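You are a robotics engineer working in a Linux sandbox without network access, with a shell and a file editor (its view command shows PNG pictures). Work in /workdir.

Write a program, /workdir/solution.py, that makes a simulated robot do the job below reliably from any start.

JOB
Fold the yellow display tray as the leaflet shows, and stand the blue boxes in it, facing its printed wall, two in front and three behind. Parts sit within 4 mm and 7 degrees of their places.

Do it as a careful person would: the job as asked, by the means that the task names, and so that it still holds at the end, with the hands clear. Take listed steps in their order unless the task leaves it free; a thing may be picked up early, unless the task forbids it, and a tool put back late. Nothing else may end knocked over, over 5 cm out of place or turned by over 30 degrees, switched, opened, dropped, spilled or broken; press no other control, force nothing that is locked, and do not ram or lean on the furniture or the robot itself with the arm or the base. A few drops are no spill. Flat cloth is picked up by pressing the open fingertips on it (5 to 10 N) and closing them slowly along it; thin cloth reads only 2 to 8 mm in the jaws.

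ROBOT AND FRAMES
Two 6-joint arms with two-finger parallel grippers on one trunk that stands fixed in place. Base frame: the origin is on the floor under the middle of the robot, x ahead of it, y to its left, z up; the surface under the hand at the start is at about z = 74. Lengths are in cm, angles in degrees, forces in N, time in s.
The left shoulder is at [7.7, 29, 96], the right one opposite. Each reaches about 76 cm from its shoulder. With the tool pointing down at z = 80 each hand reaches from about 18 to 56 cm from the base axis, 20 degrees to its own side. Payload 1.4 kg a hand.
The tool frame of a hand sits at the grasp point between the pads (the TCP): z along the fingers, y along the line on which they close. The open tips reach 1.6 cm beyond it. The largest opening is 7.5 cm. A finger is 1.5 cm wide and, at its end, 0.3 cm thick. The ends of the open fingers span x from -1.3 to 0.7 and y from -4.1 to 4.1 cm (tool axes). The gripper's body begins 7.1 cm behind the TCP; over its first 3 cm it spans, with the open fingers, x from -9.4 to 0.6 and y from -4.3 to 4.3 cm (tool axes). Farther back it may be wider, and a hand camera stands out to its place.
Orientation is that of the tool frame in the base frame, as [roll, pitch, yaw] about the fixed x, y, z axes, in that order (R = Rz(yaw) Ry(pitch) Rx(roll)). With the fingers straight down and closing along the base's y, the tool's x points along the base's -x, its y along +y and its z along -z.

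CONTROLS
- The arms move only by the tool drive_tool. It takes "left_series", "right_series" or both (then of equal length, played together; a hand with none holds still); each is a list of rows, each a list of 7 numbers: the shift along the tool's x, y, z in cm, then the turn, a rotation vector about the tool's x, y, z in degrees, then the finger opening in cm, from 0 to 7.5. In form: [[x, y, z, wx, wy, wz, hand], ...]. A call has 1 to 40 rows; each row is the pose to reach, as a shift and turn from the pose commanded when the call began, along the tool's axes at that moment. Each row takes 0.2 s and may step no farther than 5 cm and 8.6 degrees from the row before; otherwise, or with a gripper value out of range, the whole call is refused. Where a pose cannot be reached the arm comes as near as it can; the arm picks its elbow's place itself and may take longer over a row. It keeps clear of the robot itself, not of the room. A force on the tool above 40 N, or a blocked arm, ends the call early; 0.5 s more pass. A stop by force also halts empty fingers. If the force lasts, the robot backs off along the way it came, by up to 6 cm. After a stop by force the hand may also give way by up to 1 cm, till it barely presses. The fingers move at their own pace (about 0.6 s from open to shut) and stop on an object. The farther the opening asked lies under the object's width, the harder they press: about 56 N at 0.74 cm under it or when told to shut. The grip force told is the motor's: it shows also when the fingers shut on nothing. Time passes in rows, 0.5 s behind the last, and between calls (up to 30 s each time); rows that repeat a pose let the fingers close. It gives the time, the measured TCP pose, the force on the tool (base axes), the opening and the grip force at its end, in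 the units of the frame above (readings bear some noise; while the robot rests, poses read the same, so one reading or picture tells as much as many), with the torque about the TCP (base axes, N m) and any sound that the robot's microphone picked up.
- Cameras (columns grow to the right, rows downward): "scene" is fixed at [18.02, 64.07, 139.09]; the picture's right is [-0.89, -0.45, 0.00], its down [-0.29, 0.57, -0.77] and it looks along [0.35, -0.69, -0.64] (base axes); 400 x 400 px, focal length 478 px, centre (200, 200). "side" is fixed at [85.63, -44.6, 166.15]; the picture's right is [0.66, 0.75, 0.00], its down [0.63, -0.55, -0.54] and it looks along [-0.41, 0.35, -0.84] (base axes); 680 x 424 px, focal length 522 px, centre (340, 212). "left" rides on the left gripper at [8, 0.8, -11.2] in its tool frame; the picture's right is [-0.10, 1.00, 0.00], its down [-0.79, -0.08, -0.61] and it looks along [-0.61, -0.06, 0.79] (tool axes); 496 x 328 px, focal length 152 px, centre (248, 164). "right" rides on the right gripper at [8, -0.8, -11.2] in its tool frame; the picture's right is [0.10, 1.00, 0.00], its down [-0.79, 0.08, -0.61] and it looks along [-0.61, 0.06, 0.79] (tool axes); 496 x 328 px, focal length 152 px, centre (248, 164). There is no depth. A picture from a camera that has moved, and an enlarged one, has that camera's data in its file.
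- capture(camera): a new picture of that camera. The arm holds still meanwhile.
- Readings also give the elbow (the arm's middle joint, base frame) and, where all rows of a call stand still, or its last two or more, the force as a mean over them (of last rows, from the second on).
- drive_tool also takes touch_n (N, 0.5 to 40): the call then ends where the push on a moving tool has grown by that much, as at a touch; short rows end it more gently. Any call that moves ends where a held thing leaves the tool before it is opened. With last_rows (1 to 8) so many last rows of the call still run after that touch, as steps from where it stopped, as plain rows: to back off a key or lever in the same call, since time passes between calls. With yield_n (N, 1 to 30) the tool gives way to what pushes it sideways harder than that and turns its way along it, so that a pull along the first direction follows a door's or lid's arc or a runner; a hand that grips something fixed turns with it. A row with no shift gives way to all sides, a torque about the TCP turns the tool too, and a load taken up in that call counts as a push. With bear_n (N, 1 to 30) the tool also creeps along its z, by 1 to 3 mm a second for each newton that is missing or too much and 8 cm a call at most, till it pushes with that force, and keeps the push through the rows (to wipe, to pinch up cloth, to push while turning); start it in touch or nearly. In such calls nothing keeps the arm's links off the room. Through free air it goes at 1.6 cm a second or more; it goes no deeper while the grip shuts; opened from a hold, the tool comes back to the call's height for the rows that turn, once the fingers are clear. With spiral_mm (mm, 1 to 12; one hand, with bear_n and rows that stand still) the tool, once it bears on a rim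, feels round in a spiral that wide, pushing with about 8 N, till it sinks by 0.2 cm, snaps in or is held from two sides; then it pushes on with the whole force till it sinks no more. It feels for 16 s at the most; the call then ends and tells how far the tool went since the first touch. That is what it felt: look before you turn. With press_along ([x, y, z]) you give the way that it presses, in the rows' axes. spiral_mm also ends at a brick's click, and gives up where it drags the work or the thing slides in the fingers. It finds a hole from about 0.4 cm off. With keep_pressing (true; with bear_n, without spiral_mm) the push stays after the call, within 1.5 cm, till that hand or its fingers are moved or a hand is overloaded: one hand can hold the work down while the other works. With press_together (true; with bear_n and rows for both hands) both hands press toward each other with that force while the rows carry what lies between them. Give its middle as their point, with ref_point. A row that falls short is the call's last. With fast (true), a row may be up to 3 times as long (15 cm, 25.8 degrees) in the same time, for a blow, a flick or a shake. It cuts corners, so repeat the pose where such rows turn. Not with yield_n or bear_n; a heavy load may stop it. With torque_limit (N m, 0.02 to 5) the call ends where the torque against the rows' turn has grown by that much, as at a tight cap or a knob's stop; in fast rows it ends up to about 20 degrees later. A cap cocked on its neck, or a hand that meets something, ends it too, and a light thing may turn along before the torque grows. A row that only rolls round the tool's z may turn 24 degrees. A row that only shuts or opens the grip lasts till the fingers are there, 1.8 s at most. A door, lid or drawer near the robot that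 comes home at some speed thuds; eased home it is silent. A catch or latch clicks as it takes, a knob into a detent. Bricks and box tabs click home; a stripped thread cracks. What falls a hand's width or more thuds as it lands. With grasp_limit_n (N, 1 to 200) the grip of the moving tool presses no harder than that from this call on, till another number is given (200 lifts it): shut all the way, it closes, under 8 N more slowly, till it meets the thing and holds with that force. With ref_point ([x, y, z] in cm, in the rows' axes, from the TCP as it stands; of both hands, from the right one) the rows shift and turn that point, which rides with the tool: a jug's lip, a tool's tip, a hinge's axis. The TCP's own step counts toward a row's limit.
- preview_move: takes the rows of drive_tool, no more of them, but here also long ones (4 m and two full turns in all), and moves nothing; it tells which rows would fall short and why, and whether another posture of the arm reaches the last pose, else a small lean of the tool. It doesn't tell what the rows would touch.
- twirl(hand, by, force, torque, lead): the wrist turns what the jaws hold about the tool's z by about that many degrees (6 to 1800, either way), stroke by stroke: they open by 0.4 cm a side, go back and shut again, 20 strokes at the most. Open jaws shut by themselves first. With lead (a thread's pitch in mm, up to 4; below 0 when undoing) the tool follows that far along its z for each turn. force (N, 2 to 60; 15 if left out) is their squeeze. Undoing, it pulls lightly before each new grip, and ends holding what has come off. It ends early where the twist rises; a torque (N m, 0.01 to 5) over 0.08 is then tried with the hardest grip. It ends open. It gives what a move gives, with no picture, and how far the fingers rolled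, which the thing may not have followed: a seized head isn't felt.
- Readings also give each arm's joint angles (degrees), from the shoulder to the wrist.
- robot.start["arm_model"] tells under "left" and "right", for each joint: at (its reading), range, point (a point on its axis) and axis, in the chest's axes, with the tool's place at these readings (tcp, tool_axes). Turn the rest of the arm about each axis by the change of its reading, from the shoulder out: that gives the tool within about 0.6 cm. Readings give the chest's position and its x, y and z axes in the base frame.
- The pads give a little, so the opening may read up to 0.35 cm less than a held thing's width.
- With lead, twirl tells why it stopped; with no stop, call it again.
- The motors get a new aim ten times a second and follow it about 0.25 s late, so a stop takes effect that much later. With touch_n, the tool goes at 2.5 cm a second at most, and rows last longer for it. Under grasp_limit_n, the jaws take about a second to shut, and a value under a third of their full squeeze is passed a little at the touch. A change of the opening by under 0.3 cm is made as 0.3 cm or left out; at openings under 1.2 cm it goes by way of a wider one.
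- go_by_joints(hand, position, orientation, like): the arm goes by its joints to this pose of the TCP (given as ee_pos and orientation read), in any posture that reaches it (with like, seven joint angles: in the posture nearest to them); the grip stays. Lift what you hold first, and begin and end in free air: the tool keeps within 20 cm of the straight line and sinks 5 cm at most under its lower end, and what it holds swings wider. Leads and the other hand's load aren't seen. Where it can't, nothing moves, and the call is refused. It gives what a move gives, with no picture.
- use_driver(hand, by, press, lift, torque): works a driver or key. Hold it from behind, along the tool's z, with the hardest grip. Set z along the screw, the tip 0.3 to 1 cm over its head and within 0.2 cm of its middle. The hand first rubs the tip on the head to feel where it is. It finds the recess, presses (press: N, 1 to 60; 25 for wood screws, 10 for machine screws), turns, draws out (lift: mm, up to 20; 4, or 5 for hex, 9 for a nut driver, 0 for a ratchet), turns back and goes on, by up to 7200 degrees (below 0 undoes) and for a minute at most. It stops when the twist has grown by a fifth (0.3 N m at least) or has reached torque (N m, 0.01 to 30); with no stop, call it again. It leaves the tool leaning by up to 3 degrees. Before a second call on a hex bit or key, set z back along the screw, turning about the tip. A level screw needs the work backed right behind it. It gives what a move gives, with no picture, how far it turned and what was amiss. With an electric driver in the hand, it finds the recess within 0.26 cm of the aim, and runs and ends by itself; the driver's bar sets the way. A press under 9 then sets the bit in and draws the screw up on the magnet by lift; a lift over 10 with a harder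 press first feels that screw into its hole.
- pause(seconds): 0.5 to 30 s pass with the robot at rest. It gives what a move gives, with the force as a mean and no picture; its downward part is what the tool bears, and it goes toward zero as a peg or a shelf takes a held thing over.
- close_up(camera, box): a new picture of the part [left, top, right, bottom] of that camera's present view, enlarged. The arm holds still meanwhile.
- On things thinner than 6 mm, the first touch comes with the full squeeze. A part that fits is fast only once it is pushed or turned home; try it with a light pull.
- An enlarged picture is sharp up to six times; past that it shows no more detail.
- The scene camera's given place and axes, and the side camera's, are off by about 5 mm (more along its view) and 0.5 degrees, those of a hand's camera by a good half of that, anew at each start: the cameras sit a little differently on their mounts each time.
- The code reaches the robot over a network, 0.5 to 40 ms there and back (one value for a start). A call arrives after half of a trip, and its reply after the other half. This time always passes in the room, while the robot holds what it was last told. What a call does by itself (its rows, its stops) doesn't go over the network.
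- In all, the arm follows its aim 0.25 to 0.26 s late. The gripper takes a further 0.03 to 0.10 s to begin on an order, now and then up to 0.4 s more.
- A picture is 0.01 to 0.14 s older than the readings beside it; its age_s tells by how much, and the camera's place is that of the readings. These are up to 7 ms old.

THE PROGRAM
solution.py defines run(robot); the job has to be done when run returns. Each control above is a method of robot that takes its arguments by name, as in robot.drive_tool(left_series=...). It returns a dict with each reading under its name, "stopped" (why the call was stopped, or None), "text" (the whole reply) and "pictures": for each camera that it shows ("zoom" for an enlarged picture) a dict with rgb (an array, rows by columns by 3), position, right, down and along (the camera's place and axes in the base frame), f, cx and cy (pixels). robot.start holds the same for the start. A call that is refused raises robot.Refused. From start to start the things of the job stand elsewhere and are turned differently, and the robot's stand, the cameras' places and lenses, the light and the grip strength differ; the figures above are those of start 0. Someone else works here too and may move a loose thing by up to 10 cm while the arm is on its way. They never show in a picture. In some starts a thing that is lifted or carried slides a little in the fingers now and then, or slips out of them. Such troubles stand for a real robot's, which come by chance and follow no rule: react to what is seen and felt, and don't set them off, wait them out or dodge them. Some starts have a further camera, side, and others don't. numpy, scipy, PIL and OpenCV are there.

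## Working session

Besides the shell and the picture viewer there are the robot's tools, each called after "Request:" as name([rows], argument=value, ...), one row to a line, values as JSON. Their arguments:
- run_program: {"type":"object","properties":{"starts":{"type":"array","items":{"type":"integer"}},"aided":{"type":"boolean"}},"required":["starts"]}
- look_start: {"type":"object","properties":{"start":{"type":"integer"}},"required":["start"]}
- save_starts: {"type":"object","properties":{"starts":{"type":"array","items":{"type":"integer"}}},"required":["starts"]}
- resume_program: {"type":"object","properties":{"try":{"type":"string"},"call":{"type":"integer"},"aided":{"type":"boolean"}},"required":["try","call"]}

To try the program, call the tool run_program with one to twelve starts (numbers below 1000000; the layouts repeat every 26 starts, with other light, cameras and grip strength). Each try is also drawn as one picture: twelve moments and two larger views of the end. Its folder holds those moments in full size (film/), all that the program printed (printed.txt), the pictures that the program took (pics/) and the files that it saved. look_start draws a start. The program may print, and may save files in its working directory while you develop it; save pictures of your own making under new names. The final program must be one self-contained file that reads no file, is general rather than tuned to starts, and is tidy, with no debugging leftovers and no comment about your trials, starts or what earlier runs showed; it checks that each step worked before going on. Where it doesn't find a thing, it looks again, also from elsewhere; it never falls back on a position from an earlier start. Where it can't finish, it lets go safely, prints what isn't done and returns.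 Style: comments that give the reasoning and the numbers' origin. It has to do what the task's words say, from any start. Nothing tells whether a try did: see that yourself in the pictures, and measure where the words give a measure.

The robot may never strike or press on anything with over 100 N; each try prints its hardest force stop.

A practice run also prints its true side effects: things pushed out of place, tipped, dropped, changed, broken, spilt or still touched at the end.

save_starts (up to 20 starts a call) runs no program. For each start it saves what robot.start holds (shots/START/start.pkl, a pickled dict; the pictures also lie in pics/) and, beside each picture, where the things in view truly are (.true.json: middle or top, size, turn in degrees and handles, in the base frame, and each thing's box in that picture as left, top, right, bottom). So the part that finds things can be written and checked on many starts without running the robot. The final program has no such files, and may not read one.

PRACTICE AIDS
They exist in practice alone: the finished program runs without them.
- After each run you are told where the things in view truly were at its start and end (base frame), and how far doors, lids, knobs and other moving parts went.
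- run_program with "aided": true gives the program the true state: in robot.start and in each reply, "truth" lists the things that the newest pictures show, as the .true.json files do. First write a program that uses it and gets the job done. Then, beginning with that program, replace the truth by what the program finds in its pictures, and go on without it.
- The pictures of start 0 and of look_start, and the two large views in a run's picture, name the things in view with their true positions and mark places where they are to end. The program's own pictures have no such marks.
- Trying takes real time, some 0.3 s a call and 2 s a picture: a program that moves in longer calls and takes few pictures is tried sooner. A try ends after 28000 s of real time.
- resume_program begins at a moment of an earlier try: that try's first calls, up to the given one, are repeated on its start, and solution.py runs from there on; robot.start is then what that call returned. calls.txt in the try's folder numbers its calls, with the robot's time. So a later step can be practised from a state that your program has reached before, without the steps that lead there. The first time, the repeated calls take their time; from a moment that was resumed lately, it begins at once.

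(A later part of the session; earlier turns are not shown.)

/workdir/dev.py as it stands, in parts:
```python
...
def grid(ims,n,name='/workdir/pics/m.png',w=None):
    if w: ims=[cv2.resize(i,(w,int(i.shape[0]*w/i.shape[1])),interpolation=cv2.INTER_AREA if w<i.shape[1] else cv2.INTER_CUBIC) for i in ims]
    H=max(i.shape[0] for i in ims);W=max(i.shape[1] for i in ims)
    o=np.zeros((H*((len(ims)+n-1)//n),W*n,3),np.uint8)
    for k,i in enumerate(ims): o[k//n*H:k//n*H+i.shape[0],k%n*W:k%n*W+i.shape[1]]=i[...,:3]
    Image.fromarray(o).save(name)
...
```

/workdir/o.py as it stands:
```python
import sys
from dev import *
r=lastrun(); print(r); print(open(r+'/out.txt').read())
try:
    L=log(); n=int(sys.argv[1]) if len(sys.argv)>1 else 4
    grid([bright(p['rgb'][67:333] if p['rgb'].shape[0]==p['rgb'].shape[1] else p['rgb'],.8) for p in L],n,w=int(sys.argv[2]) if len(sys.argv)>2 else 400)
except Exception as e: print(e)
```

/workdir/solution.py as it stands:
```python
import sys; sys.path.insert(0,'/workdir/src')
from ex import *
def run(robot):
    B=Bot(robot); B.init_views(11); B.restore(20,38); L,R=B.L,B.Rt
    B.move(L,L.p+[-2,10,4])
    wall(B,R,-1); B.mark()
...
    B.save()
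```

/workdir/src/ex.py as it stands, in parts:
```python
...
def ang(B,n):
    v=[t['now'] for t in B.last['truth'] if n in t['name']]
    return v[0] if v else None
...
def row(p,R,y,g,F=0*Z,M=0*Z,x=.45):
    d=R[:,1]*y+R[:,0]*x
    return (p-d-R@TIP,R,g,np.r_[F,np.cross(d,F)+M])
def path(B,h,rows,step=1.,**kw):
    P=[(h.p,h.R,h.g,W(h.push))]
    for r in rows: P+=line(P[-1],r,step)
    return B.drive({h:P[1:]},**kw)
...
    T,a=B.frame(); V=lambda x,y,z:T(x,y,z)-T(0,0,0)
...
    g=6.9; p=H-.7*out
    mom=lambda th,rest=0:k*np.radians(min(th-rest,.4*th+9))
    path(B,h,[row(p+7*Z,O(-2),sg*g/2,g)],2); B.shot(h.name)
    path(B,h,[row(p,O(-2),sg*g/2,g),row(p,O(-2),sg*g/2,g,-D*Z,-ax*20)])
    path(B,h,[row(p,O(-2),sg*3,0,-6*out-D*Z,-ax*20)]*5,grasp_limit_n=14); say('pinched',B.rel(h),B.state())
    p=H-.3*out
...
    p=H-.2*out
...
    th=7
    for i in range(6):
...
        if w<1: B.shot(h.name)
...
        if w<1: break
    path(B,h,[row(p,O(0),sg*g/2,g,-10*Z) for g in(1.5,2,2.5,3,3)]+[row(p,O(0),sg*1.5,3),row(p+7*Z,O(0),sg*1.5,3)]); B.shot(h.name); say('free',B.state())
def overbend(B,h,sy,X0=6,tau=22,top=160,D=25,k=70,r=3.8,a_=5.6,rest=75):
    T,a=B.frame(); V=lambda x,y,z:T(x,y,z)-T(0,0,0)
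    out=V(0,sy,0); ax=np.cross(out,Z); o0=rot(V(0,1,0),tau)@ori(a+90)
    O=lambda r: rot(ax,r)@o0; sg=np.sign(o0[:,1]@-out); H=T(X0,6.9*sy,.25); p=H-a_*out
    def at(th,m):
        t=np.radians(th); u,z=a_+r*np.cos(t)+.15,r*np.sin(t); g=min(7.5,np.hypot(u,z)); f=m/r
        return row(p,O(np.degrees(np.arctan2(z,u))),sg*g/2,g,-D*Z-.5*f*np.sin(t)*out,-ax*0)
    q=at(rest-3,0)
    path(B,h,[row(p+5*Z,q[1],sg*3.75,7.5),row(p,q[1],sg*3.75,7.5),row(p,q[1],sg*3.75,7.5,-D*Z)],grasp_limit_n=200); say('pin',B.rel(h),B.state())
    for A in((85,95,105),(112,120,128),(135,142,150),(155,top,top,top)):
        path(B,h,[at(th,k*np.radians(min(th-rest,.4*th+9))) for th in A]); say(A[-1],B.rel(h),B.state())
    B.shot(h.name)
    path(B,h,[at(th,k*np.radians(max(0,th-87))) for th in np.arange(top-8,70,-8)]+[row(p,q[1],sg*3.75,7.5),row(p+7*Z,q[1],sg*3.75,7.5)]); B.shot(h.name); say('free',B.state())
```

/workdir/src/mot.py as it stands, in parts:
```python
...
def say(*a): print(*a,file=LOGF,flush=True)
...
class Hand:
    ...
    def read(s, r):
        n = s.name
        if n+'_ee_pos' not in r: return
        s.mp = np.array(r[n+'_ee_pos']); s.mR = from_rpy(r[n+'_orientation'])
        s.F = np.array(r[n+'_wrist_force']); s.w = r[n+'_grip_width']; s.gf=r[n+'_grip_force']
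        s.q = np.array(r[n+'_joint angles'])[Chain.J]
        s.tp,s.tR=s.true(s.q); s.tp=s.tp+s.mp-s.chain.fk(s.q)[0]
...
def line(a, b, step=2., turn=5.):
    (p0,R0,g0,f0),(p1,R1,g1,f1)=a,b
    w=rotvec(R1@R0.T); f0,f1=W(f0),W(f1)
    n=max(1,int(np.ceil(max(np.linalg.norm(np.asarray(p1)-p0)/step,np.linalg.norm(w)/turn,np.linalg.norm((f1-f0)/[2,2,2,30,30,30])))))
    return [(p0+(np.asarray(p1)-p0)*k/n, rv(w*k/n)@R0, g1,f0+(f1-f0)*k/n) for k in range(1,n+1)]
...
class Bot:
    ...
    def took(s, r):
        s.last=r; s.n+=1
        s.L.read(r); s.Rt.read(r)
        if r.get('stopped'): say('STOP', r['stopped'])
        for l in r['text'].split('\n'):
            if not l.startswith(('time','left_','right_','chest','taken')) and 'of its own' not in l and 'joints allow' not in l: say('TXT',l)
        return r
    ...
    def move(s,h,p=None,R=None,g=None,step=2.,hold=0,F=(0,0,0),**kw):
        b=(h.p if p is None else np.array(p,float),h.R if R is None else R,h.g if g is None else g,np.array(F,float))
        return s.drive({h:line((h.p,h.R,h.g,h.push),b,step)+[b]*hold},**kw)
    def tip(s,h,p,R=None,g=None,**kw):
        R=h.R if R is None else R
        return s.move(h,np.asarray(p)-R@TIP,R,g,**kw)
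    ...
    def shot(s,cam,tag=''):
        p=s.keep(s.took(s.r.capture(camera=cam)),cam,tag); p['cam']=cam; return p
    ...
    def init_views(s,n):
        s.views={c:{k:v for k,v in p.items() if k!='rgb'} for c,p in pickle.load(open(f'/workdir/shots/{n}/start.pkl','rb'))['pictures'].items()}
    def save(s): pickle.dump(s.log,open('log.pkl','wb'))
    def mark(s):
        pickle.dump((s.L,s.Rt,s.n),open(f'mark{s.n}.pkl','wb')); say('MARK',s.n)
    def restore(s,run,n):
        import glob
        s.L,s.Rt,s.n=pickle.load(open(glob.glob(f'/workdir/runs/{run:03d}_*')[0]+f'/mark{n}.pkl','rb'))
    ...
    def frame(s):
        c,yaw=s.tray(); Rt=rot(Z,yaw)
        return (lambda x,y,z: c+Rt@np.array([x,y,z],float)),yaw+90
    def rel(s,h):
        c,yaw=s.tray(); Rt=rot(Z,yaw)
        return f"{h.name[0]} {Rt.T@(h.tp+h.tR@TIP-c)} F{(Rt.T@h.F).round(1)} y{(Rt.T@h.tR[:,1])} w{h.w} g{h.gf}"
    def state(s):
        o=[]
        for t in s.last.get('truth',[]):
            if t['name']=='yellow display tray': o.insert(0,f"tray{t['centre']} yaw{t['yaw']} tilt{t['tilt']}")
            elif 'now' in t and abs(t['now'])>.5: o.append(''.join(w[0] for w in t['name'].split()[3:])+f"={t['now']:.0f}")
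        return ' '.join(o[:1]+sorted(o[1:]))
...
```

```bash
cd /workdir; python3 o.py 3 400
```

```text
/workdir/runs/021_start11
pinched r [ 5.91 -9.06  0.25] F[ 2.4 -7.6 24.6] y[-0.   -1.   -0.04] w5.48 g14.0 tray[39.1, -3.4, 74.2] yaw-97.0 tilt0
r12 r [ 5.82 -8.93  0.85] F[ 2.5 -8.8 23.1] y[-0.   -0.98  0.19] w5.44 g12.2 tray[39.1, -3.4, 74.1] yaw-97.0 tilt0 fw=14
r40 r [ 5.73 -7.85  1.21] F[ 0.2 -4.7 22.3] y[ 0.   -0.8   0.61] w2.92 g0.1 tray[39.6, -3.4, 74.2] yaw-97.0 tilt0 fw=8 row=1
open r [  6.35 -10.36   0.24] F[-0.1  2.  22.6] y[-0.01 -1.    0.02] w6.22 g0.0 tray[39.2, -3.2, 75.1] yaw-97.0 tilt8 fw=8 low=1 row=2
shut r [ 6.18 -8.96  0.23] F[-0.8  1.3 22.3] y[-0.02 -1.    0.02] w1.89 g3.0 tray[38.8, -3.2, 75.1] yaw-96.0 tilt8 fw=8 low=2 row=2
rolled r [ 5.67 -7.64  0.26] F[ 0.8 -4.3 18.5] y[-0.03 -0.61  0.79] w0.0 g0.1 tray[38.7, -3.2, 75.0] yaw-96.0 tilt7 fw=8 low=1 row=2
open r [ 5.86 -8.36  0.29] F[-0.2  0.6 22.1] y[-0.02 -1.    0.07] w0.7 g0.1 tray[38.7, -3.2, 75.0] yaw-96.0 tilt7 fw=8 low=1 row=2
free tray[39.2, -3.1, 74.1] yaw-95.0 tilt0 fw=8 low=1 row=1
MARK 53
pin r [ 5.82 -4.63  2.01] F[-0.2 -1.  27.7] y[ 0.   -0.89  0.46] w7.36 g0.1 tray[39.2, -3.1, 74.1] yaw-95.0 tilt0 fw=8 low=1 row=1
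105 r [ 5.71 -3.28  2.06] F[ 0.5 -8.7 26.4] y[-0.01 -0.79  0.61] w5.77 g0.0 tray[39.2, -3.1, 74.1] yaw-95.0 tilt0 fw=8 low=1 row=1
128 r [ 5.65 -2.51  1.67] F[ 1.2 -9.7 25.2] y[ 0.   -0.76  0.65] w4.29 g0.1 tray[39.2, -3.1, 74.1] yaw-95.0 tilt0 fw=8 low=1 row=1
150 r [ 5.68 -2.1   1.18] F[-0.2  0.6 24. ] y[ 0.01 -0.8   0.6 ] w2.89 g0.2 tray[39.2, -3.1, 74.1] yaw-95.0 tilt0 fw=8 low=1 row=1
160 r [ 5.66 -2.11  0.92] F[-0.2 -0.3 24.6] y[ 0.   -0.86  0.5 ] w2.33 g0.1 tray[39.2, -3.1, 74.1] yaw-95.0 tilt0 fw=8 low=1 row=1
free tray[39.2, -3.1, 74.1] yaw-95.0 tilt0 fw=8 low=1 row=1
MARK 61
```

View /workdir/pics/m.png

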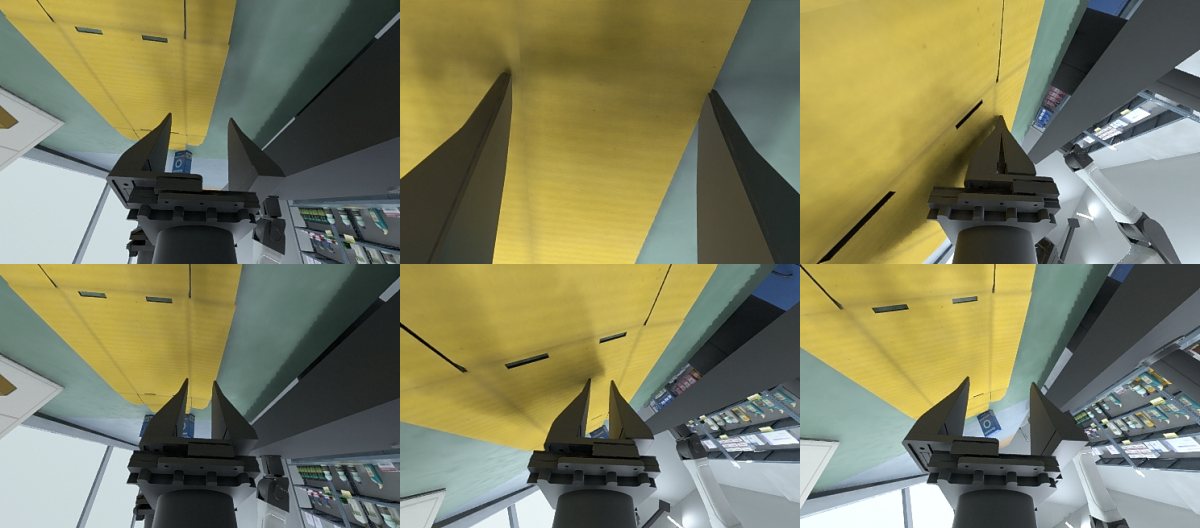

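```bash
cd /workdir; python3 - <<'E'
s=open('/workdir/src/ex.py').read()
i,j=s.index('def wall('),s.index('def overbend')
s=s[:i]+'''def wall(B,h,sy,X0=6,tau=25,top=52,D=22,k=70):
    T,a=B.frame(); V=lambda x,y,z:T(x,y,z)-T(0,0,0)
    out=V(0,sy,0); ax=np.cross(out,Z); o0=ori(a+90)
    O=lambda r: rot(ax,r)@rot(V(0,1,0),tau*np.clip((r-25)/25,0,1))@o0; sg=np.sign(o0[:,1]@-out); H=T(X0,6.9*sy,.25)
    g=6.9; p=H-.7*out
    mom=lambda th,rest=0:k*np.radians(min(th-rest,.4*th+9))
    path(B,h,[row(p+7*Z,O(-2),sg*g/2,g)],2); B.shot(h.name)
    path(B,h,[row(p,O(-2),sg*g/2,g),row(p,O(-2),sg*g/2,g,-D*Z,-ax*20)])
    path(B,h,[row(p,O(-2),sg*3,0,-6*out-D*Z,-ax*20)]*5,grasp_limit_n=14); say('pinched',B.rel(h),B.state())
    p=H-.3*out
    path(B,h,[row(p,O(r),sg*2.8,0,-6*out-D*Z,ax*mom(r+2)) for r in(1,5,10,15,20,24)]); say('r24',B.rel(h),B.state())
    p=H-.2*out
    path(B,h,[row(p,O(8),sg*2.8,0,-D*Z)]+[row(p,O(8),sg*g/2,g,-D*Z) for g in(6,6.3,6.3)]+[row(p,O(-2),sg*3.15,6.3,-D*Z)]); say('open',B.rel(h),B.state())
    th=7
    for i in range(6):
        w=5.37*np.cos(np.radians(th))+.2
        path(B,h,[row(p,O(-2),sg*w/2,0,-4*out-D*Z)]*6,grasp_limit_n=18 if i==0 else 25); w=h.w; say('shut',B.rel(h),B.state())
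        th=np.degrees(np.arccos(np.clip((w-.2)/5.37,0,1))); tp=top if i else 40
        path(B,h,[row(p,O(r),sg*w/2,0,-4*out-D*Z,ax*mom(th+r,th if w>1 else 45)) for r in np.linspace(0,tp,6)]); say('rolled',B.rel(h),B.state())
        if h.w<w-1: say('slip'); break
        w=h.w; th=.6*(th+tp+4-15)
        if w<1: B.shot(h.name)
        path(B,h,[row(p,O(r),sg*w/2,0,-D*Z) for r in (25,10)]+[row(p,O(10),sg*g/2,g,-D*Z) for g in(w+.4,w+.4)]+[row(p,O(-2),sg*(w+.4)/2,w+.4,-D*Z)]); say('open',B.rel(h),B.state())
        if w<1: break
    path(B,h,[row(p,O(0),sg*g/2,g,-10*Z) for g in(1.5,2,2.5,3,3)]+[row(p,O(0),sg*1.5,3),row(p+7*Z,O(0),sg*1.5,3)]); B.shot(h.name); say('free',B.state())
'''+s[j:]
open('/workdir/src/ex.py','w').write(s)
E
sed -i 's/    overbend(B,R,-1); B.mark()/    if (ang(B,"front wall") or 0)>60: overbend(B,R,-1); B.mark()/' solution.py
```

```text
(no output)
```

Request:
resume_program(try="020_start11", call=38, aided=true)

```text
start 11: the program crashed; ended at 93 s after 13 calls; force stops 1, the hardest at 40 N; side effects: offer tray front is still touched; picture: runs/022_start11/film.png
truly, at the start (base frame, cm): yellow display tray middle [47.2, -6.9, 74.1], turned -91.0 degrees; cistern block box middle [40.4, 20.1, 78.1], turned -107.0 degrees; cistern block box middle [49.7, 25.2, 78.1], turned -81.0 degrees; cistern block box middle [28.3, -24.8, 78.1], turned -69.0 degrees; cistern block box middle [41.0, -40.0, 78.1], turned -106.0 degrees; cistern block box middle [57.0, -37.3, 78.1], turned -111.0 degrees; yellow display tray left front ear middle [38.1, 7.4, 74.1], turned to 0.0 degrees (shut 90.0, open 0.0); yellow display tray left outer wall middle [47.6, 7.1, 74.1], turned to 0.0 degrees (shut 90.0, open 0.0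); yellow display tray left wall top middle [47.6, 10.1, 74.1], turned to 0.0 degrees (shut 90.0, open 0.0); yellow display tray front wall middle [37.7, -6.7, 74.1], turned to 0.0 degrees (shut 90.0, open 0.0); yellow display tray left inner wall middle [47.7, 13.0, 74.1], turned to 0.0 degrees (shut 90.0, open 0.0); yellow display tray left back ear middle [57.0, 6.9, 74.1], turned to 0.0 degrees (shut 90.0, open 0.0); yellow display tray back wall middle [56.8, -7.1, 74.1], turned to 0.0 degrees (shut 90.0, open 0.0); yellow display tray right front ear middle [37.5, -20.8, 74.1], turned to 0.0 degrees (shut 90.0, open 0.0); yellow display tray right outer wall middle [46.9, -20.9, 74.1], turned to 0.0 degrees (shut 90.0, open 0.0); yellow display tray right wall top middle [46.8, -23.9, 74.1], turned to 0.0 degrees (shut 90.0, open 0.0)
truly, at the end (base frame, cm): yellow display tray middle [38.6, -3.5, 74.3], turned -96.0 degrees; cistern block box middle [36.3, 22.4, 78.1], turned -150.0 degrees; cistern block box middle [49.7, 25.2, 78.1], turned -81.0 degrees; cistern block box middle [27.9, -25.0, 78.1], turned -71.0 degrees; cistern block box middle [41.0, -40.0, 78.1], turned -106.0 degrees; cistern block box middle [57.0, -37.3, 78.1], turned -111.0 degrees; yellow display tray front wall middle [29.3, -2.5, 75.1], turned to 22.3 degrees (shut 90.0, open 0.0); yellow display tray right front ear middle [27.9, -16.5, 75.1], turned to 0.6 degrees (shut 90.0, open 0.0); yellow display tray right outer wall middle [37.1, -17.4, 74.3], turned to 0.9 degrees (shut 90.0, open 0.0); yellow display tray right wall top middle [36.7, -20.4, 74.4], turned to -0.5 degrees (shut 90.0, open 0.0); yellow display tray right inner wall middle [36.4, -23.3, 74.4], turned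 to -0.3 degrees (shut 90.0, open 0.0); yellow display tray left inner wall middle [40.8, 16.3, 74.4], turned to -0.0 degrees (shut 90.0, open 0.0); yellow display tray left wall top middle [40.5, 13.4, 74.4], turned to -0.0 degrees (shut 90.0, open 0.0); yellow display tray left front ear middle [30.9, 11.5, 75.1], turned to -0.0 degrees (shut 90.0, open 0.0); yellow display tray back wall middle [48.1, -4.6, 74.5], turned to 0.1 degrees (shut 90.0, open 0.0); yellow display tray left outer wall middle [40.1, 10.4, 74.3], turned to 0.7 degrees (shut 90.0, open 0.0)
truly, parts that move: yellow display tray left front ear turns from 90 (shut) to 0 (open) degrees: 0 at the start, 0 to 0 on the way, -0 at the end; yellow display tray left outer wall turns from 90 (shut) to 0 (open) degrees: 0 at the start, 0 to 2.2 on the way, 0.7 at the end; yellow display tray left wall top turns from 90 (shut) to 0 (open) degrees: 0 at the start, 0 to 0 on the way, -0 at the end; yellow display tray front wall turns from 90 (shut) to 0 (open) degrees: 0 at the start, 0 to 66 on the way, 22.3 at the end; yellow display tray left inner wall turns from 90 (shut) to 0 (open) degrees: 0 at the start, 0 to 0 on the way, -0 at the end; yellow display tray left back ear turns from 90 (shut) to 0 (open) degrees: 0 at the start, 0 to 0 on the way, 0 at the end; yellow display tray back wall turns from 90 (shut) to 0 (open) degrees: 0 at the start, 0 to 0.1 on the way, 0.1 at the end; yellow display tray right front ear turns from 90 (shut) to 0 (open) degrees: 0 at the start, 0 to 0.6 on the way, 0.6 at the end
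Traceback (most recent call last):
  File "solution.py", line 6, in run
    wall(B,R,-1); B.mark()
    ~~~~^^^^^^^^
  File "/workdir/src/ex.py", line 58, in wall
    path(B,h,[row(p,O(r),sg*w/2,0,-D*Z) for r in (25,10)]+[row(p,O(10),sg*g/2,g,-D*Z) for g in(w+.4,w+.4)]+[row(p,O(-2),sg*(w+.4)/2,w+.4,-D*Z)]); say('open',B.rel(h),B.state())
    ~~~~^^^^^^^^^^^^^^^^^^^^^^^^^^^^^^^^^^^^^^^^^^^^^^^^^^^^^^^^^^^^^^^^^^^^^^^^^^^^^^^^^^^^^^^^^^^^^^^^^^^^^^^^^^^^^^^^^^^^^^^^^^^^^^^^^^^^^^^^
  File "/workdir/src/ex.py", line 35, in path
    return B.drive({h:P[1:]},**kw)
           ~~~~~~~^^^^^^^^^^^^^^^^
  File "/workdir/src/mot.py", line 79, in drive
    s.save(); raise RuntimeError('short')
              ^^^^^^^^^^^^^^^^^^^^^^^^^^^
RuntimeError: short
```

```bash
cd /workdir; python3 o.py 3 400
```

```text
/workdir/runs/022_start11
pinched r [ 5.64 -9.14  0.11] F[ 1.9 -8.1 22. ] y[ 0.   -1.   -0.04] w5.59 g12.9 tray[39.1, -3.3, 74.2] yaw-97.0 tilt0
r24 r [ 5.63 -8.71  1.32] F[ 1.2 -8.7 22.5] y[ 0.01 -0.92  0.39] w5.4 g11.6 tray[39.1, -3.3, 74.1] yaw-97.0 tilt0 fw=28
open r [ 5.63 -9.87  0.14] F[-0.8  2.8 21.7] y[-0.   -1.   -0.03] w6.25 g0.6 tray[39.1, -3.3, 74.2] yaw-97.0 tilt0 fw=11
shut r [ 5.66 -9.25  0.11] F[ 2.1 -5.2 23.4] y[-0.   -1.   -0.04] w5.37 g14.6 tray[39.1, -3.3, 74.2] yaw-97.0 tilt0 fw=11
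rolled r [ 5.54 -8.39  1.91] F[-1.1 -6.1 23.4] y[-0.   -0.78  0.63] w4.74 g14.3 tray[39.1, -3.3, 74.2] yaw-97.0 tilt0 fw=56
open r [ 5.39 -9.79  0.24] F[-0.7  1.1 22. ] y[-0. -1.  0.] w5.14 g0.1 tray[39.0, -3.3, 75.5] yaw-97.0 tilt11 fw=18 low=1 row=2
shut r [ 5.39 -9.38  0.19] F[ 1.1 -3.8 22.1] y[-0.   -1.   -0.01] w4.85 g23.4 tray[38.9, -3.3, 75.5] yaw-97.0 tilt11 fw=18 low=2 row=3
rolled r [ 5.41 -7.9   2.45] F[-0.3 -5.2 22.5] y[-0.01 -0.61  0.79] w4.51 g21.4 tray[39.1, -3.3, 74.2] yaw-97.0 tilt0 fw=66 row=1
STOP stopped in row 14 (right hand): the force on the tool passed its limit at 40 N (the readings are from after the stop); the commanded pose is now the measured one
TXT stops so far: 1, the hardest at 40 N
TXT stopped in row 14 (right hand): the force on the tool passed its limit at 40 N (the readings are from after the stop); the commanded pose is now the measured one
```

View /workdir/pics/m.png

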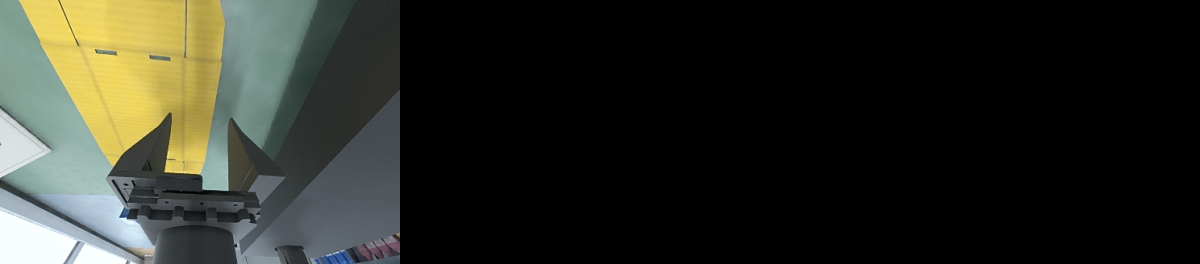

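```bash
cd /workdir; python3 - <<'E'
s=open('/workdir/src/ex.py').read()
i=s.index('def wall(')
s=s[:i].replace("def path(B,h,rows,step=1.,**kw):","def path(B,h,rows,step=1.,turn=5,**kw):").replace("line(P[-1],r,step)","line(P[-1],r,step,turn)")+'''def stroke(B,h,sy,th0,top,X0=6,tau=25,D=18,k=70,N=20,wait=0):
    T,a=B.frame(); V=lambda x,y,z:T(x,y,z)-T(0,0,0)
    out=V(0,sy,0); ax=np.cross(out,Z); o0=ori(a+90)
    O=lambda r: rot(ax,r)@rot(V(0,1,0),tau*np.clip((r-25)/25,0,1))@o0; sg=np.sign(o0[:,1]@-out); H=T(X0,6.9*sy,.25)
    span=lambda th:5.37*max(0,np.cos(np.radians(th)))+.2
    g=min(7.4,span(th0)+1.4); p=H-.7*out
    mom=lambda th:k*np.radians(min(th-th0,.4*th+9))
    path(B,h,[row(p+7*Z,O(-2),sg*g/2,g)],2)
    path(B,h,[row(p,O(-2),sg*g/2,g),row(p,O(-2),sg*g/2,g,-D*Z,-ax*20)])
    p=H-.3*out
    path(B,h,[row(p,O(-2),sg*span(th0)/2,0,-4*out-D*Z,-ax*20)]*5,grasp_limit_n=N); w=h.w; say('shut',B.rel(h),B.state())
    th=max(th0,np.degrees(np.arccos(np.clip(w/5.37,0,1))))
    path(B,h,[row(p,O(r),sg*w/2,0,-4*out-D*Z,ax*mom(th+r+2)) for r in np.linspace(0,top,10)],turn=3.5); say('rolled',B.rel(h),B.state())
    if wait: B.shot(h.name); B.took(B.r.pause(seconds=wait))
    w=h.w; th=np.degrees(np.arccos(np.clip(w/5.37,0,1))); rest=.6*(th+top-15); r0=max(rest-th+3,-20); g=min(7.4,w+2.)
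    path(B,h,[row(p,O(r),sg*w/2,0,-D*Z*.6) for r in np.linspace(top,r0,6)]+[row(p,O(r0),sg*w/2,0,-2*Z)]+[row(p+.3*Z,O(r0),sg*w/2,g)]*3+[row(p+7*Z,O(0),sg*w/2,g)],turn=4)
    B.shot(h.name); say('free',B.state())
def wall(B,h,sy):
    n='front wall' if sy<0 else 'back wall'
    for i in range(6):
        th0=ang(B,n) or 0
        if th0>70: break
        stroke(B,h,sy,th0,26 if th0<5 else 52,N=14 if th0<5 else 22,tau=25 if sy<0 else 0)
'''
open('/workdir/src/ex.py','w').write(s)
E
cat > solution.py <<'E'
import sys; sys.path.insert(0,'/workdir/src')
from ex import *
def run(robot):
    B=Bot(robot); B.init_views(11); B.restore(20,38); L,R=B.L,B.Rt
    B.move(L,L.p+[-2,10,4])
    wall(B,R,-1); B.mark()
    stroke(B,R,-1,ang(B,'front wall'),52,wait=20); B.mark()
    wall(B,R,1); B.mark()
    B.save()
E
```

```text
(no output)
```

Request:
resume_program(try="020_start11", call=38, aided=true)

```text
start 11: the program ran to its end; ended at 245 s after 53 calls; force stops 0; side effects: none; picture: runs/023_start11/film.png
truly, at the start (base frame, cm): yellow display tray middle [47.2, -6.9, 74.1], turned -91.0 degrees; cistern block box middle [40.4, 20.1, 78.1], turned -107.0 degrees; cistern block box middle [49.7, 25.2, 78.1], turned -81.0 degrees; cistern block box middle [28.3, -24.8, 78.1], turned -69.0 degrees; cistern block box middle [41.0, -40.0, 78.1], turned -106.0 degrees; cistern block box middle [57.0, -37.3, 78.1], turned -111.0 degrees; yellow display tray left front ear middle [38.1, 7.4, 74.1], turned to 0.0 degrees (shut 90.0, open 0.0); yellow display tray left outer wall middle [47.6, 7.1, 74.1], turned to 0.0 degrees (shut 90.0, open 0.0); yellow display tray left wall top middle [47.6, 10.1, 74.1], turned to 0.0 degrees (shut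 90.0, open 0.0); yellow display tray front wall middle [37.7, -6.7, 74.1], turned to 0.0 degrees (shut 90.0, open 0.0); yellow display tray left inner wall middle [47.7, 13.0, 74.1], turned to 0.0 degrees (shut 90.0, open 0.0); yellow display tray left back ear middle [57.0, 6.9, 74.1], turned to 0.0 degrees (shut 90.0, open 0.0); yellow display tray back wall middle [56.8, -7.1, 74.1], turned to 0.0 degrees (shut 90.0, open 0.0); yellow display tray right front ear middle [37.5, -20.8, 74.1], turned to 0.0 degrees (shut 90.0, open 0.0); yellow display tray right outer wall middle [46.9, -20.9, 74.1], turned to 0.0 degrees (shut 90.0, open 0.0); yellow display tray right wall top middle [46.8, -23.9, 74.1], turned to 0.0 degrees (shut 90.0, open 0.0)
truly, at the end (base frame, cm): yellow display tray middle [41.9, -7.7, 74.1], turned -97.0 degrees; cistern block box middle [36.2, 22.7, 78.1], turned -155.0 degrees; cistern block box middle [49.7, 25.2, 78.1], turned -81.0 degrees; cistern block box middle [25.7, -25.1, 78.1], turned -78.0 degrees; cistern block box middle [41.0, -40.0, 78.1], turned -106.0 degrees; cistern block box middle [57.0, -37.3, 78.1], turned -111.0 degrees; yellow display tray back wall middle [49.6, -8.7, 76.7], turned to 71.3 degrees (shut 90.0, open 0.0); yellow display tray right back ear middle [47.8, -22.6, 76.6], turned to 0.3 degrees (shut 90.0, open 0.0); yellow display tray right outer wall middle [40.2, -21.6, 74.2], turned to 0.0 degrees (shut 90.0, open 0.0); yellow display tray right wall top middle [39.8, -24.6, 74.2], turned to 0.8 degrees (shut 90.0, open 0.0); yellow display tray front wall middle [34.4, -6.8, 76.7], turned to 75.1 degrees (shut 90.0, open 0.0); yellow display tray right inner wall middle [39.5, -27.5, 74.2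], turned to 0.0 degrees (shut 90.0, open 0.0); yellow display tray right front ear middle [32.6, -20.7, 76.6], turned to -1.1 degrees (shut 90.0, open 0.0); yellow display tray left back ear middle [51.3, 5.3, 76.6], turned to 0.2 degrees (shut 90.0, open 0.0); yellow display tray left inner wall middle [44.4, 12.1, 74.2], turned to 0.1 degrees (shut 90.0, open 0.0); yellow display tray left front ear middle [36.2, 7.2, 76.6], turned to -0.1 degrees (shut 90.0, open 0.0)
truly, parts that move: yellow display tray left front ear turns from 90 (shut) to 0 (open) degrees: 0 at the start, -0.1 to 0 on the way, -0.1 at the end; yellow display tray left outer wall turns from 90 (shut) to 0 (open) degrees: 0 at the start, 0 to 0.2 on the way, 0.1 at the end; yellow display tray left wall top turns from 90 (shut) to 0 (open) degrees: 0 at the start, 0 to 0.1 on the way, 0 at the end; yellow display tray front wall turns from 90 (shut) to 0 (open) degrees: 0 at the start, 0 to 128.1 on the way, 75.1 at the end; yellow display tray left inner wall turns from 90 (shut) to 0 (open) degrees: 0 at the start, 0 to 0.1 on the way, 0.1 at the end; yellow display tray left back ear turns from 90 (shut) to 0 (open) degrees: 0 at the start, 0 to 0.4 on the way, 0.2 at the end; yellow display tray back wall turns from 90 (shut) to 0 (open) degrees: 0 at the start, 0 to 128.4 on the way, 71.3 at the end; yellow display tray right front ear turns from 90 (shut) to 0 (open) degrees: 0 at the start, -9.3 to 0 on the way, -1.1 at the end
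```

```bash
cd /workdir; python3 o.py 4 330
```

```text
/workdir/runs/023_start11
shut r [ 5.69 -9.26  0.12] F[ 0.9 -6.5 20. ] y[ 0.   -1.   -0.04] w5.59 g8.3 tray[39.1, -3.3, 74.2] yaw-97.0 tilt0
rolled r [ 5.53 -7.54  0.64] F[ 2.6 -3.  15. ] y[ 0.02 -0.92  0.4 ] w1.66 g0.0 tray[39.1, -3.3, 74.2] yaw-97.0 tilt0 fw=9
free tray[38.0, -3.2, 74.1] yaw-98.0 tilt0 fw=9
shut r [ 5.81 -9.18  0.11] F[ 0.4 -6.1 19.2] y[-0.   -1.   -0.04] w5.37 g19.8 tray[37.9, -3.1, 74.2] yaw-98.0 tilt0 fw=9
rolled r [ 5.55 -7.79  2.63] F[ 1.8 -4.5 19.4] y[ 0.   -0.62  0.79] w4.11 g12.9 tray[38.0, -3.1, 74.1] yaw-98.0 tilt0 fw=72
free tray[38.1, -3.1, 74.1] yaw-98.0 tilt0 fw=36
shut r [ 5.79 -7.67  0.12] F[ 0.6 -4.6 17.4] y[ 0.   -1.   -0.08] w2.44 g3.3 tray[37.9, -3.0, 74.2] yaw-98.0 tilt0 fw=61
rolled r [ 5.93 -6.96  1.15] F[-7.1  0.1 27.6] y[ 0.06 -0.78  0.63] w0.93 g23.7 tray[41.8, -6.7, 75.0] yaw-107.0 tilt4 fw=117 rbe=2 rfe=-2 row=2 rwt=2
free tray[39.1, -4.0, 74.1] yaw-99.0 tilt0 fw=67 rfe=-1 rwt=1
shut r [ 5.4  -6.64  0.22] F[-0.4 -5.1 18.4] y[ 0.01 -1.   -0.08] w0.3 g50.8 tray[39.0, -4.0, 74.2] yaw-99.0 tilt0 fw=88 rbe=1 rfe=-1 rwt=1
rolled r [ 5.44 -6.57  1.25] F[-3.7 -2.8 26.6] y[ 0.1  -0.7   0.71] w0.59 g22.4 tray[41.5, -7.1, 75.5] yaw-111.0 tilt7 fw=128 rbe=7 rfe=-9 row=7 rwt=1
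free tray[39.7, -5.2, 74.1] yaw-101.0 tilt0 fw=73 rbe=1 rfe=-1 row=1 rwt=1
MARK 64
shut r [ 5.5  -6.75  0.24] F[ 1.1 -5.  18. ] y[-0.01 -1.   -0.07] w0.22 g45.0 tray[39.6, -5.2, 74.2] yaw-100.0 tilt0 fw=86 rbe=1 rfe=-1 row=1 rwt=1
rolled r [ 5.9  -7.02  0.92] F[-8.4  3.2 26.9] y[ 0.05 -0.77  0.64] w0.96 g23.4 tray[43.9, -9.7, 74.7] yaw-111.0 tilt3 fw=117 rbe=3 rfe=-3 row=3 rwt=1
free tray[40.2, -6.8, 74.1] yaw-103.0 tilt0 fw=76 rbe=1 rfe=-1 row=1 rwt=1
MARK 73
shut r [5.34 8.93 0.06] F[ 0.3  3.  17.4] y[ 0.   -1.    0.05] w6.33 g9.4 tray[40.2, -6.9, 74.2] yaw-103.0 tilt0 fw=76 rbe=1 rfe=-1 row=1 rwt=1
rolled r [5.46 7.83 1.  ] F[-1.2  2.9 18.3] y[-0.   -0.92 -0.4 ] w3.66 g0.0 tray[40.2, -6.8, 74.2] yaw-103.0 tilt0 bw=10 fw=76 rbe=1 rfe=-1 rwt=1
free tray[43.0, -8.0, 74.1] yaw-99.0 tilt0 bw=10 fw=76 rbe=1 rfe=-1 rwt=1
shut r [5.18 9.43 0.1 ] F[-0.3  5.6 16.7] y[-0.   -1.    0.04] w5.11 g12.4 tray[42.8, -8.0, 74.2] yaw-99.0 tilt0 bw=12 fw=76 rbe=1 rfe=-1 rwt=1
rolled r [5.59 8.1  2.36] F[ 1.8  0.5 22.1] y[ 0.   -0.61 -0.79] w4.11 g13.4 tray[42.8, -8.0, 74.1] yaw-99.0 tilt0 bw=70 fw=76 rbe=1 rfe=-1 rwt=1
free tray[42.7, -8.0, 74.1] yaw-99.0 tilt0 bw=37 fw=76 rbe=1 rfe=-1 rwt=1
shut r [5.45 7.44 0.07] F[-3.3  8.  18.2] y[-0.01 -1.    0.08] w3.03 g2.5 tray[42.8, -7.9, 74.1] yaw-99.0 tilt0 bw=62 fw=76 rbe=1 rfe=-1 rwt=1
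rolled r [5.94 6.74 0.42] F[-2.7  0.4 23.3] y[ 0.01 -0.66 -0.75] w0.89 g17.8 tray[41.8, -7.8, 74.1] yaw-96.0 tilt0 bw=128 fw=75 rfe=-1 rwt=1
free tray[41.9, -7.7, 74.1] yaw-97.0 tilt0 bw=71 fw=75 rfe=-1 rwt=1
MARK 91
```

View /workdir/pics/m.png

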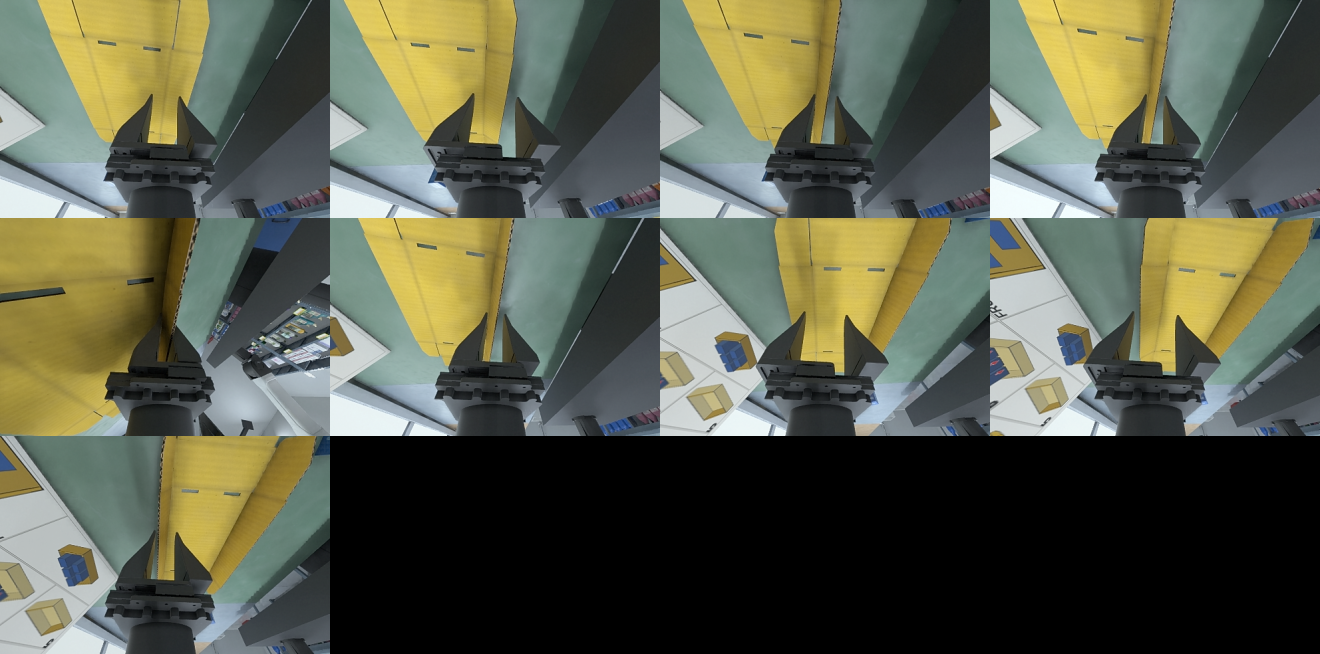

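```bash
cd /workdir
python3 - <<'E'
s=open('/workdir/src/ex.py').read()
i=s.index('def stroke(')
s=s[:i]+'''def stroke(B,h,H,out,o0,th0,top,tau=0,D=18,k=70,N=20,width=5.37,wait=0,n=1):
    ax=np.cross(out,Z); face=th0>30
    O=lambda r: rot(ax,r)@o0@rot(Y,-tau*(1 if face else np.clip((r-25)/25,0,1))); sg=np.sign(o0[:,1]@-out)
    span=lambda th:width*max(0,np.cos(np.radians(th)))+.2
    g=min(7.4,span(th0)+1.4); p=H-.7*out
    mom=lambda th:k*np.radians(min(th-th0,.4*th+7*n))/n
    path(B,h,[row(p+7*Z,O(-2),sg*g/2,g)],2)
    path(B,h,[row(p,O(-2),sg*g/2,g),row(p,O(-2),sg*g/2,g,-D*Z,-ax*20)])
    p=H-.3*out; w=.3 if face else span(th0)
    path(B,h,[row(p,O(-2),sg*w/2,0,-4*out*(not face)-D*Z,-ax*20)]*(10 if face else 5),grasp_limit_n=N); w=h.w; say('shut',B.rel(h),B.state())
    th=max(th0,np.degrees(np.arccos(np.clip(w/width,0,1))))
    path(B,h,[row(p,O(r),sg*w/2,0,-4*out*(not face)-D*Z,ax*mom(th+r+2)) for r in np.linspace(0,top,10)],turn=3.5); say('rolled',B.rel(h),B.state())
    if wait: B.shot(h.name); B.took(B.r.pause(seconds=wait))
    w=h.w; th=np.degrees(np.arccos(np.clip(w/width,0,1))); rest=.6*(th+top-12*n); r0=max(rest-th+3,-20); g=min(7.4,w+2.)
    path(B,h,[row(p,O(r),sg*w/2,0,-D*Z*.6) for r in np.linspace(top,r0,6)]+[row(p,O(r0),sg*w/2,0,-2*Z)]+[row(p+.3*Z,O(r0),sg*w/2,g)]*3+[row(p+7*Z,O(0),sg*w/2,g)],turn=4)
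    B.shot(h.name); say('free',B.state())
def wstroke(B,h,sy,top,X0=6,**kw):
    T,a=B.frame(); V=lambda x,y,z:T(x,y,z)-T(0,0,0)
    stroke(B,h,T(X0,6.9*sy,.25),V(0,sy,0),ori(a+90),ang(B,'front wall' if sy<0 else 'back wall') or 0,top,**kw)
def fstroke(B,h,th0,top,**kw):
    T,a=B.frame(); V=lambda x,y,z:T(x,y,z)-T(0,0,0); sx=-h.side
    stroke(B,h,T(16.8*sx,-1,.25),V(sx,0,0),ori(a),th0,top,k=45,n=2,width=5.7,**kw)
def hold(B,h,F=18):
    T,a=B.frame(); V=lambda x,y,z:T(x,y,z)-T(0,0,0); sx=-h.side
    o=rot(V(0,1,0),sx*18)@ori(a,5)
    B.tip(h,T(4*sx,0,9),o,0); B.tip(h,T(4*sx,0,.3),step=1); B.tip(h,T(4*sx,0,.3),F=-F*Z)
def ear(B,h,sy,top=140,r=4.6):
    T,a=B.frame(); V=lambda x,y,z:T(x,y,z)-T(0,0,0); sx=-h.side
    o=rot(V(0,1,0),sx*5)@ori(a,10); H=T(11*sx,7.3*sy,2.9)
    def at(ph,m=0,r=r):
        t=np.radians(ph); e=V(sx*np.cos(t),-sy*np.sin(t),0); n=V(-sx*np.sin(t),-sy*np.cos(t),0)
        return H+r*e-.8*n,m/r*n
    p=at(-18)[0]
    path(B,h,[row(p+5*Z,o,0,0,x=0)],2)
    path(B,h,[row(p,o,0,0,x=0)]+[row(q,o,0,0,F,x=0) for q,F in(at(ph,15*np.radians(.4*ph+9)) for ph in np.linspace(0,top,15))]); say('ear',B.rel(h),B.state())
    p=at(60,r=5.5)[0]
    path(B,h,[row(q,o,0,0,F,x=0) for q,F in(at(ph,15*np.radians(max(0,ph-75))) for ph in np.linspace(top,70,7))]+[row(p,o,0,0,x=0),row(p+6*Z,o,0,0,x=0)]); B.shot(h.name); say('free',B.state())
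'''
open('/workdir/src/ex.py','w').write(s)
E
cat > solution.py <<'E'
import sys; sys.path.insert(0,'/workdir/src')
from ex import *
def run(robot):
    B=Bot(robot); B.init_views(11); B.restore(23,91); L,R=B.L,B.Rt
    wstroke(B,R,1,56,N=40,D=12,wait=.5); wstroke(B,R,-1,50,N=40,tau=32,D=12,X0=7,wait=.5); B.mark()
    fstroke(B,R,0,40,N=12); fstroke(B,R,12,40,N=12); B.mark()
    B.move(R,R.p+3*Z)
    hold(B,L); ear(B,R,-1); ear(B,R,1); B.shot('left'); B.mark()
    B.save()
E
```

```text
(no output)
```

Request:
resume_program(try="023_start11", call=91, aided=true)

```text
start 11: the program crashed; ended at 278 s after 12 calls; force stops 0; side effects: offer tray is still touched; offer tray front is still touched; picture: runs/024_start11/film.png
truly, at the start (base frame, cm): yellow display tray middle [47.2, -6.9, 74.1], turned -91.0 degrees; cistern block box middle [40.4, 20.1, 78.1], turned -107.0 degrees; cistern block box middle [49.7, 25.2, 78.1], turned -81.0 degrees; cistern block box middle [28.3, -24.8, 78.1], turned -69.0 degrees; cistern block box middle [41.0, -40.0, 78.1], turned -106.0 degrees; cistern block box middle [57.0, -37.3, 78.1], turned -111.0 degrees; yellow display tray left front ear middle [38.1, 7.4, 74.1], turned to 0.0 degrees (shut 90.0, open 0.0); yellow display tray left outer wall middle [47.6, 7.1, 74.1], turned to 0.0 degrees (shut 90.0, open 0.0); yellow display tray left wall top middle [47.6, 10.1, 74.1], turned to 0.0 degrees (shut 90.0, open 0.0); yellow display tray front wall middle [37.7, -6.7, 74.1], turned to 0.0 degrees (shut 90.0, open 0.0); yellow display tray left inner wall middle [47.7, 13.0, 74.1], turned to 0.0 degrees (shut 90.0, open 0.0); yellow display tray left back ear middle [57.0, 6.9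, 74.1], turned to 0.0 degrees (shut 90.0, open 0.0); yellow display tray back wall middle [56.8, -7.1, 74.1], turned to 0.0 degrees (shut 90.0, open 0.0); yellow display tray right front ear middle [37.5, -20.8, 74.1], turned to 0.0 degrees (shut 90.0, open 0.0); yellow display tray right outer wall middle [46.9, -20.9, 74.1], turned to 0.0 degrees (shut 90.0, open 0.0); yellow display tray right wall top middle [46.8, -23.9, 74.1], turned to 0.0 degrees (shut 90.0, open 0.0)
truly, at the end (base frame, cm): yellow display tray middle [42.2, -7.1, 76.5], turned -95.0 degrees; cistern block box middle [36.2, 22.7, 78.1], turned -155.0 degrees; cistern block box middle [49.7, 25.2, 78.1], turned -81.0 degrees; cistern block box middle [25.7, -25.1, 78.1], turned -78.0 degrees; cistern block box middle [41.0, -40.0, 78.1], turned -106.0 degrees; cistern block box middle [57.0, -37.3, 78.1], turned -111.0 degrees; yellow display tray right front ear middle [36.1, -20.8, 80.5], turned to -1.3 degrees (shut 90.0, open 0.0); yellow display tray front wall middle [37.5, -6.8, 80.7], turned to 114.8 degrees (shut 90.0, open 0.0); yellow display tray right outer wall middle [41.0, -21.1, 76.4], turned to 1.7 degrees (shut 90.0, open 0.0); yellow display tray right wall top middle [40.8, -24.0, 76.5], turned to 0.5 degrees (shut 90.0, open 0.0); yellow display tray right inner wall middle [40.5, -27.0, 76.6], turned to -0.0 degrees (shut 90.0, open 0.0); yellow display tray right back ear middle [48.8, -21.8, 76.3], turned to -1.3 degrees (shut 90.0, open 0.0); yellow display tray back wall middle [50.0, -7.8, 76.6], turned to 78.2 degrees (shut 90.0, open 0.0); yellow display tray left inner wall middle [43.9, 12.7, 76.9], turned to -0.0 degrees (shut 90.0, open 0.0); yellow display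 tray left front ear middle [38.6, 7.3, 80.8], turned to -0.1 degrees (shut 90.0, open 0.0); yellow display tray left wall top middle [43.6, 9.8, 76.8], turned to -0.1 degrees (shut 90.0, open 0.0)
truly, parts that move: yellow display tray left front ear turns from 90 (shut) to 0 (open) degrees: 0 at the start, -0.1 to 0 on the way, -0.1 at the end; yellow display tray left outer wall turns from 90 (shut) to 0 (open) degrees: 0 at the start, 0 to 0.2 on the way, 0.2 at the end; yellow display tray left wall top turns from 90 (shut) to 0 (open) degrees: 0 at the start, -0.1 to 0.1 on the way, -0.1 at the end; yellow display tray front wall turns from 90 (shut) to 0 (open) degrees: 0 at the start, 0 to 128.1 on the way, 114.8 at the end; yellow display tray left inner wall turns from 90 (shut) to 0 (open) degrees: 0 at the start, 0 to 0.1 on the way, -0 at the end; yellow display tray left back ear turns from 90 (shut) to 0 (open) degrees: 0 at the start, -4.5 to 0.4 on the way, -1.4 at the end; yellow display tray back wall turns from 90 (shut) to 0 (open) degrees: 0 at the start, 0 to 136.8 on the way, 78.2 at the end; yellow display tray right front ear turns from 90 (shut) to 0 (open) degrees: 0 at the start, -9.3 to 0 on the way, -1.3 at the end
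Traceback (most recent call last):
  File "solution.py", line 5, in run
    wstroke(B,R,1,56,N=40,D=12,wait=.5); wstroke(B,R,-1,50,N=40,tau=32,D=12,X0=7,wait=.5); B.mark()
                                         ~~~~~~~^^^^^^^^^^^^^^^^^^^^^^^^^^^^^^^^^^^^^^^^^
  File "/workdir/src/ex.py", line 54, in wstroke
    stroke(B,h,T(X0,6.9*sy,.25),V(0,sy,0),ori(a+90),ang(B,'front wall' if sy<0 else 'back wall') or 0,top,**kw)
    ~~~~~~^^^^^^^^^^^^^^^^^^^^^^^^^^^^^^^^^^^^^^^^^^^^^^^^^^^^^^^^^^^^^^^^^^^^^^^^^^^^^^^^^^^^^^^^^^^^^^^^^^^^^
  File "/workdir/src/ex.py", line 47, in stroke
    path(B,h,[row(p,O(r),sg*w/2,0,-4*out*(not face)-D*Z,ax*mom(th+r+2)) for r in np.linspace(0,top,10)],turn=3.5); say('rolled',B.rel(h),B.state())
    ~~~~^^^^^^^^^^^^^^^^^^^^^^^^^^^^^^^^^^^^^^^^^^^^^^^^^^^^^^^^^^^^^^^^^^^^^^^^^^^^^^^^^^^^^^^^^^^^^^^^^^^^^^^^^
  File "/workdir/src/ex.py", line 35, in path
    return B.drive({h:P[1:]},**kw)
           ~~~~~~~^^^^^^^^^^^^^^^^
  File "/workdir/src/mot.py", line 79, in drive
    s.save(); raise RuntimeError('short')
              ^^^^^^^^^^^^^^^^^^^^^^^^^^^
RuntimeError: short
```

```bash
cd /workdir; python3 o.py 3 400
```

```text
/workdir/runs/024_start11
shut r [5.45 6.9  0.27] F[-0.9  4.3 11.9] y[-0.   -1.    0.04] w0.22 g51.2 tray[41.7, -7.7, 74.2] yaw-97.0 tilt0 bw=88 fw=75 rfe=-1 rwt=1
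rolled r [5.75 6.74 0.63] F[-1.7 -0.9 22.9] y[-0.   -0.57 -0.82] w0.67 g46.8 tray[41.3, -7.6, 74.2] yaw-95.0 tilt0 bw=137 fw=75 lbe=-4 rbe=-4 rfe=-1 rwt=1
free tray[41.6, -7.5, 74.1] yaw-96.0 tilt0 bw=79 fw=74 lbe=-1 rbe=-1 rfe=-1 row=1 rwt=1
shut r [ 7.07 -6.68  0.41] F[ 0.3 -4.7 14.9] y[ 0.   -1.   -0.03] w0.22 g51.1 tray[41.5, -7.4, 74.2] yaw-96.0 tilt0 bw=78 fw=88 rbe=-1 rfe=-1 row=1 rwt=1
STOP stopped in row 20 (right hand): the arm was blocked; the commanded pose is now the measured one
TXT stops so far: 1
TXT stopped in row 20 (right hand): the arm was blocked; the commanded pose is now the measured one
```

View /workdir/pics/m.png

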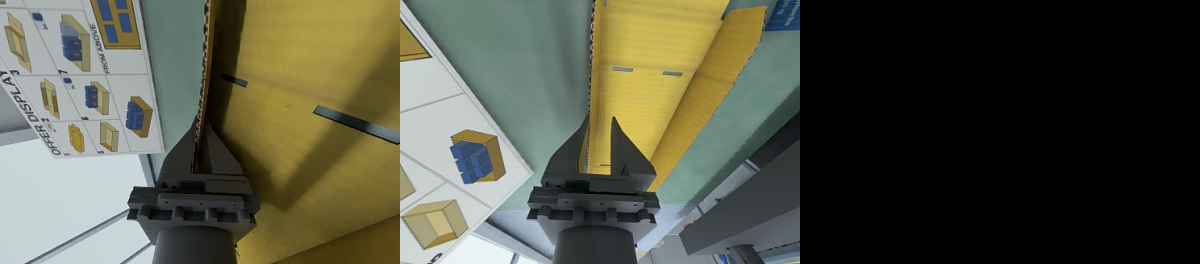

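```bash
cd /workdir; ls runs/024_start11/film; python3 -c "
from PIL import Image
i=Image.open('runs/024_start11/film.png'); print(i.size)
import glob
f=sorted(glob.glob('runs/024_start11/film/*'))
from dev import *
grid([np.array(Image.open(x).convert('RGB')) for x in f[-3:]],3,w=500)
"
```

```text
00_56s.png
01_70s.png
02_89s.png
03_94s.png
04_109s.png
05_130s.png
06_152s.png
07_187s.png
08_210s.png
09_225s.png
10_258s.png
11_278s.png
(1280, 1000)
```

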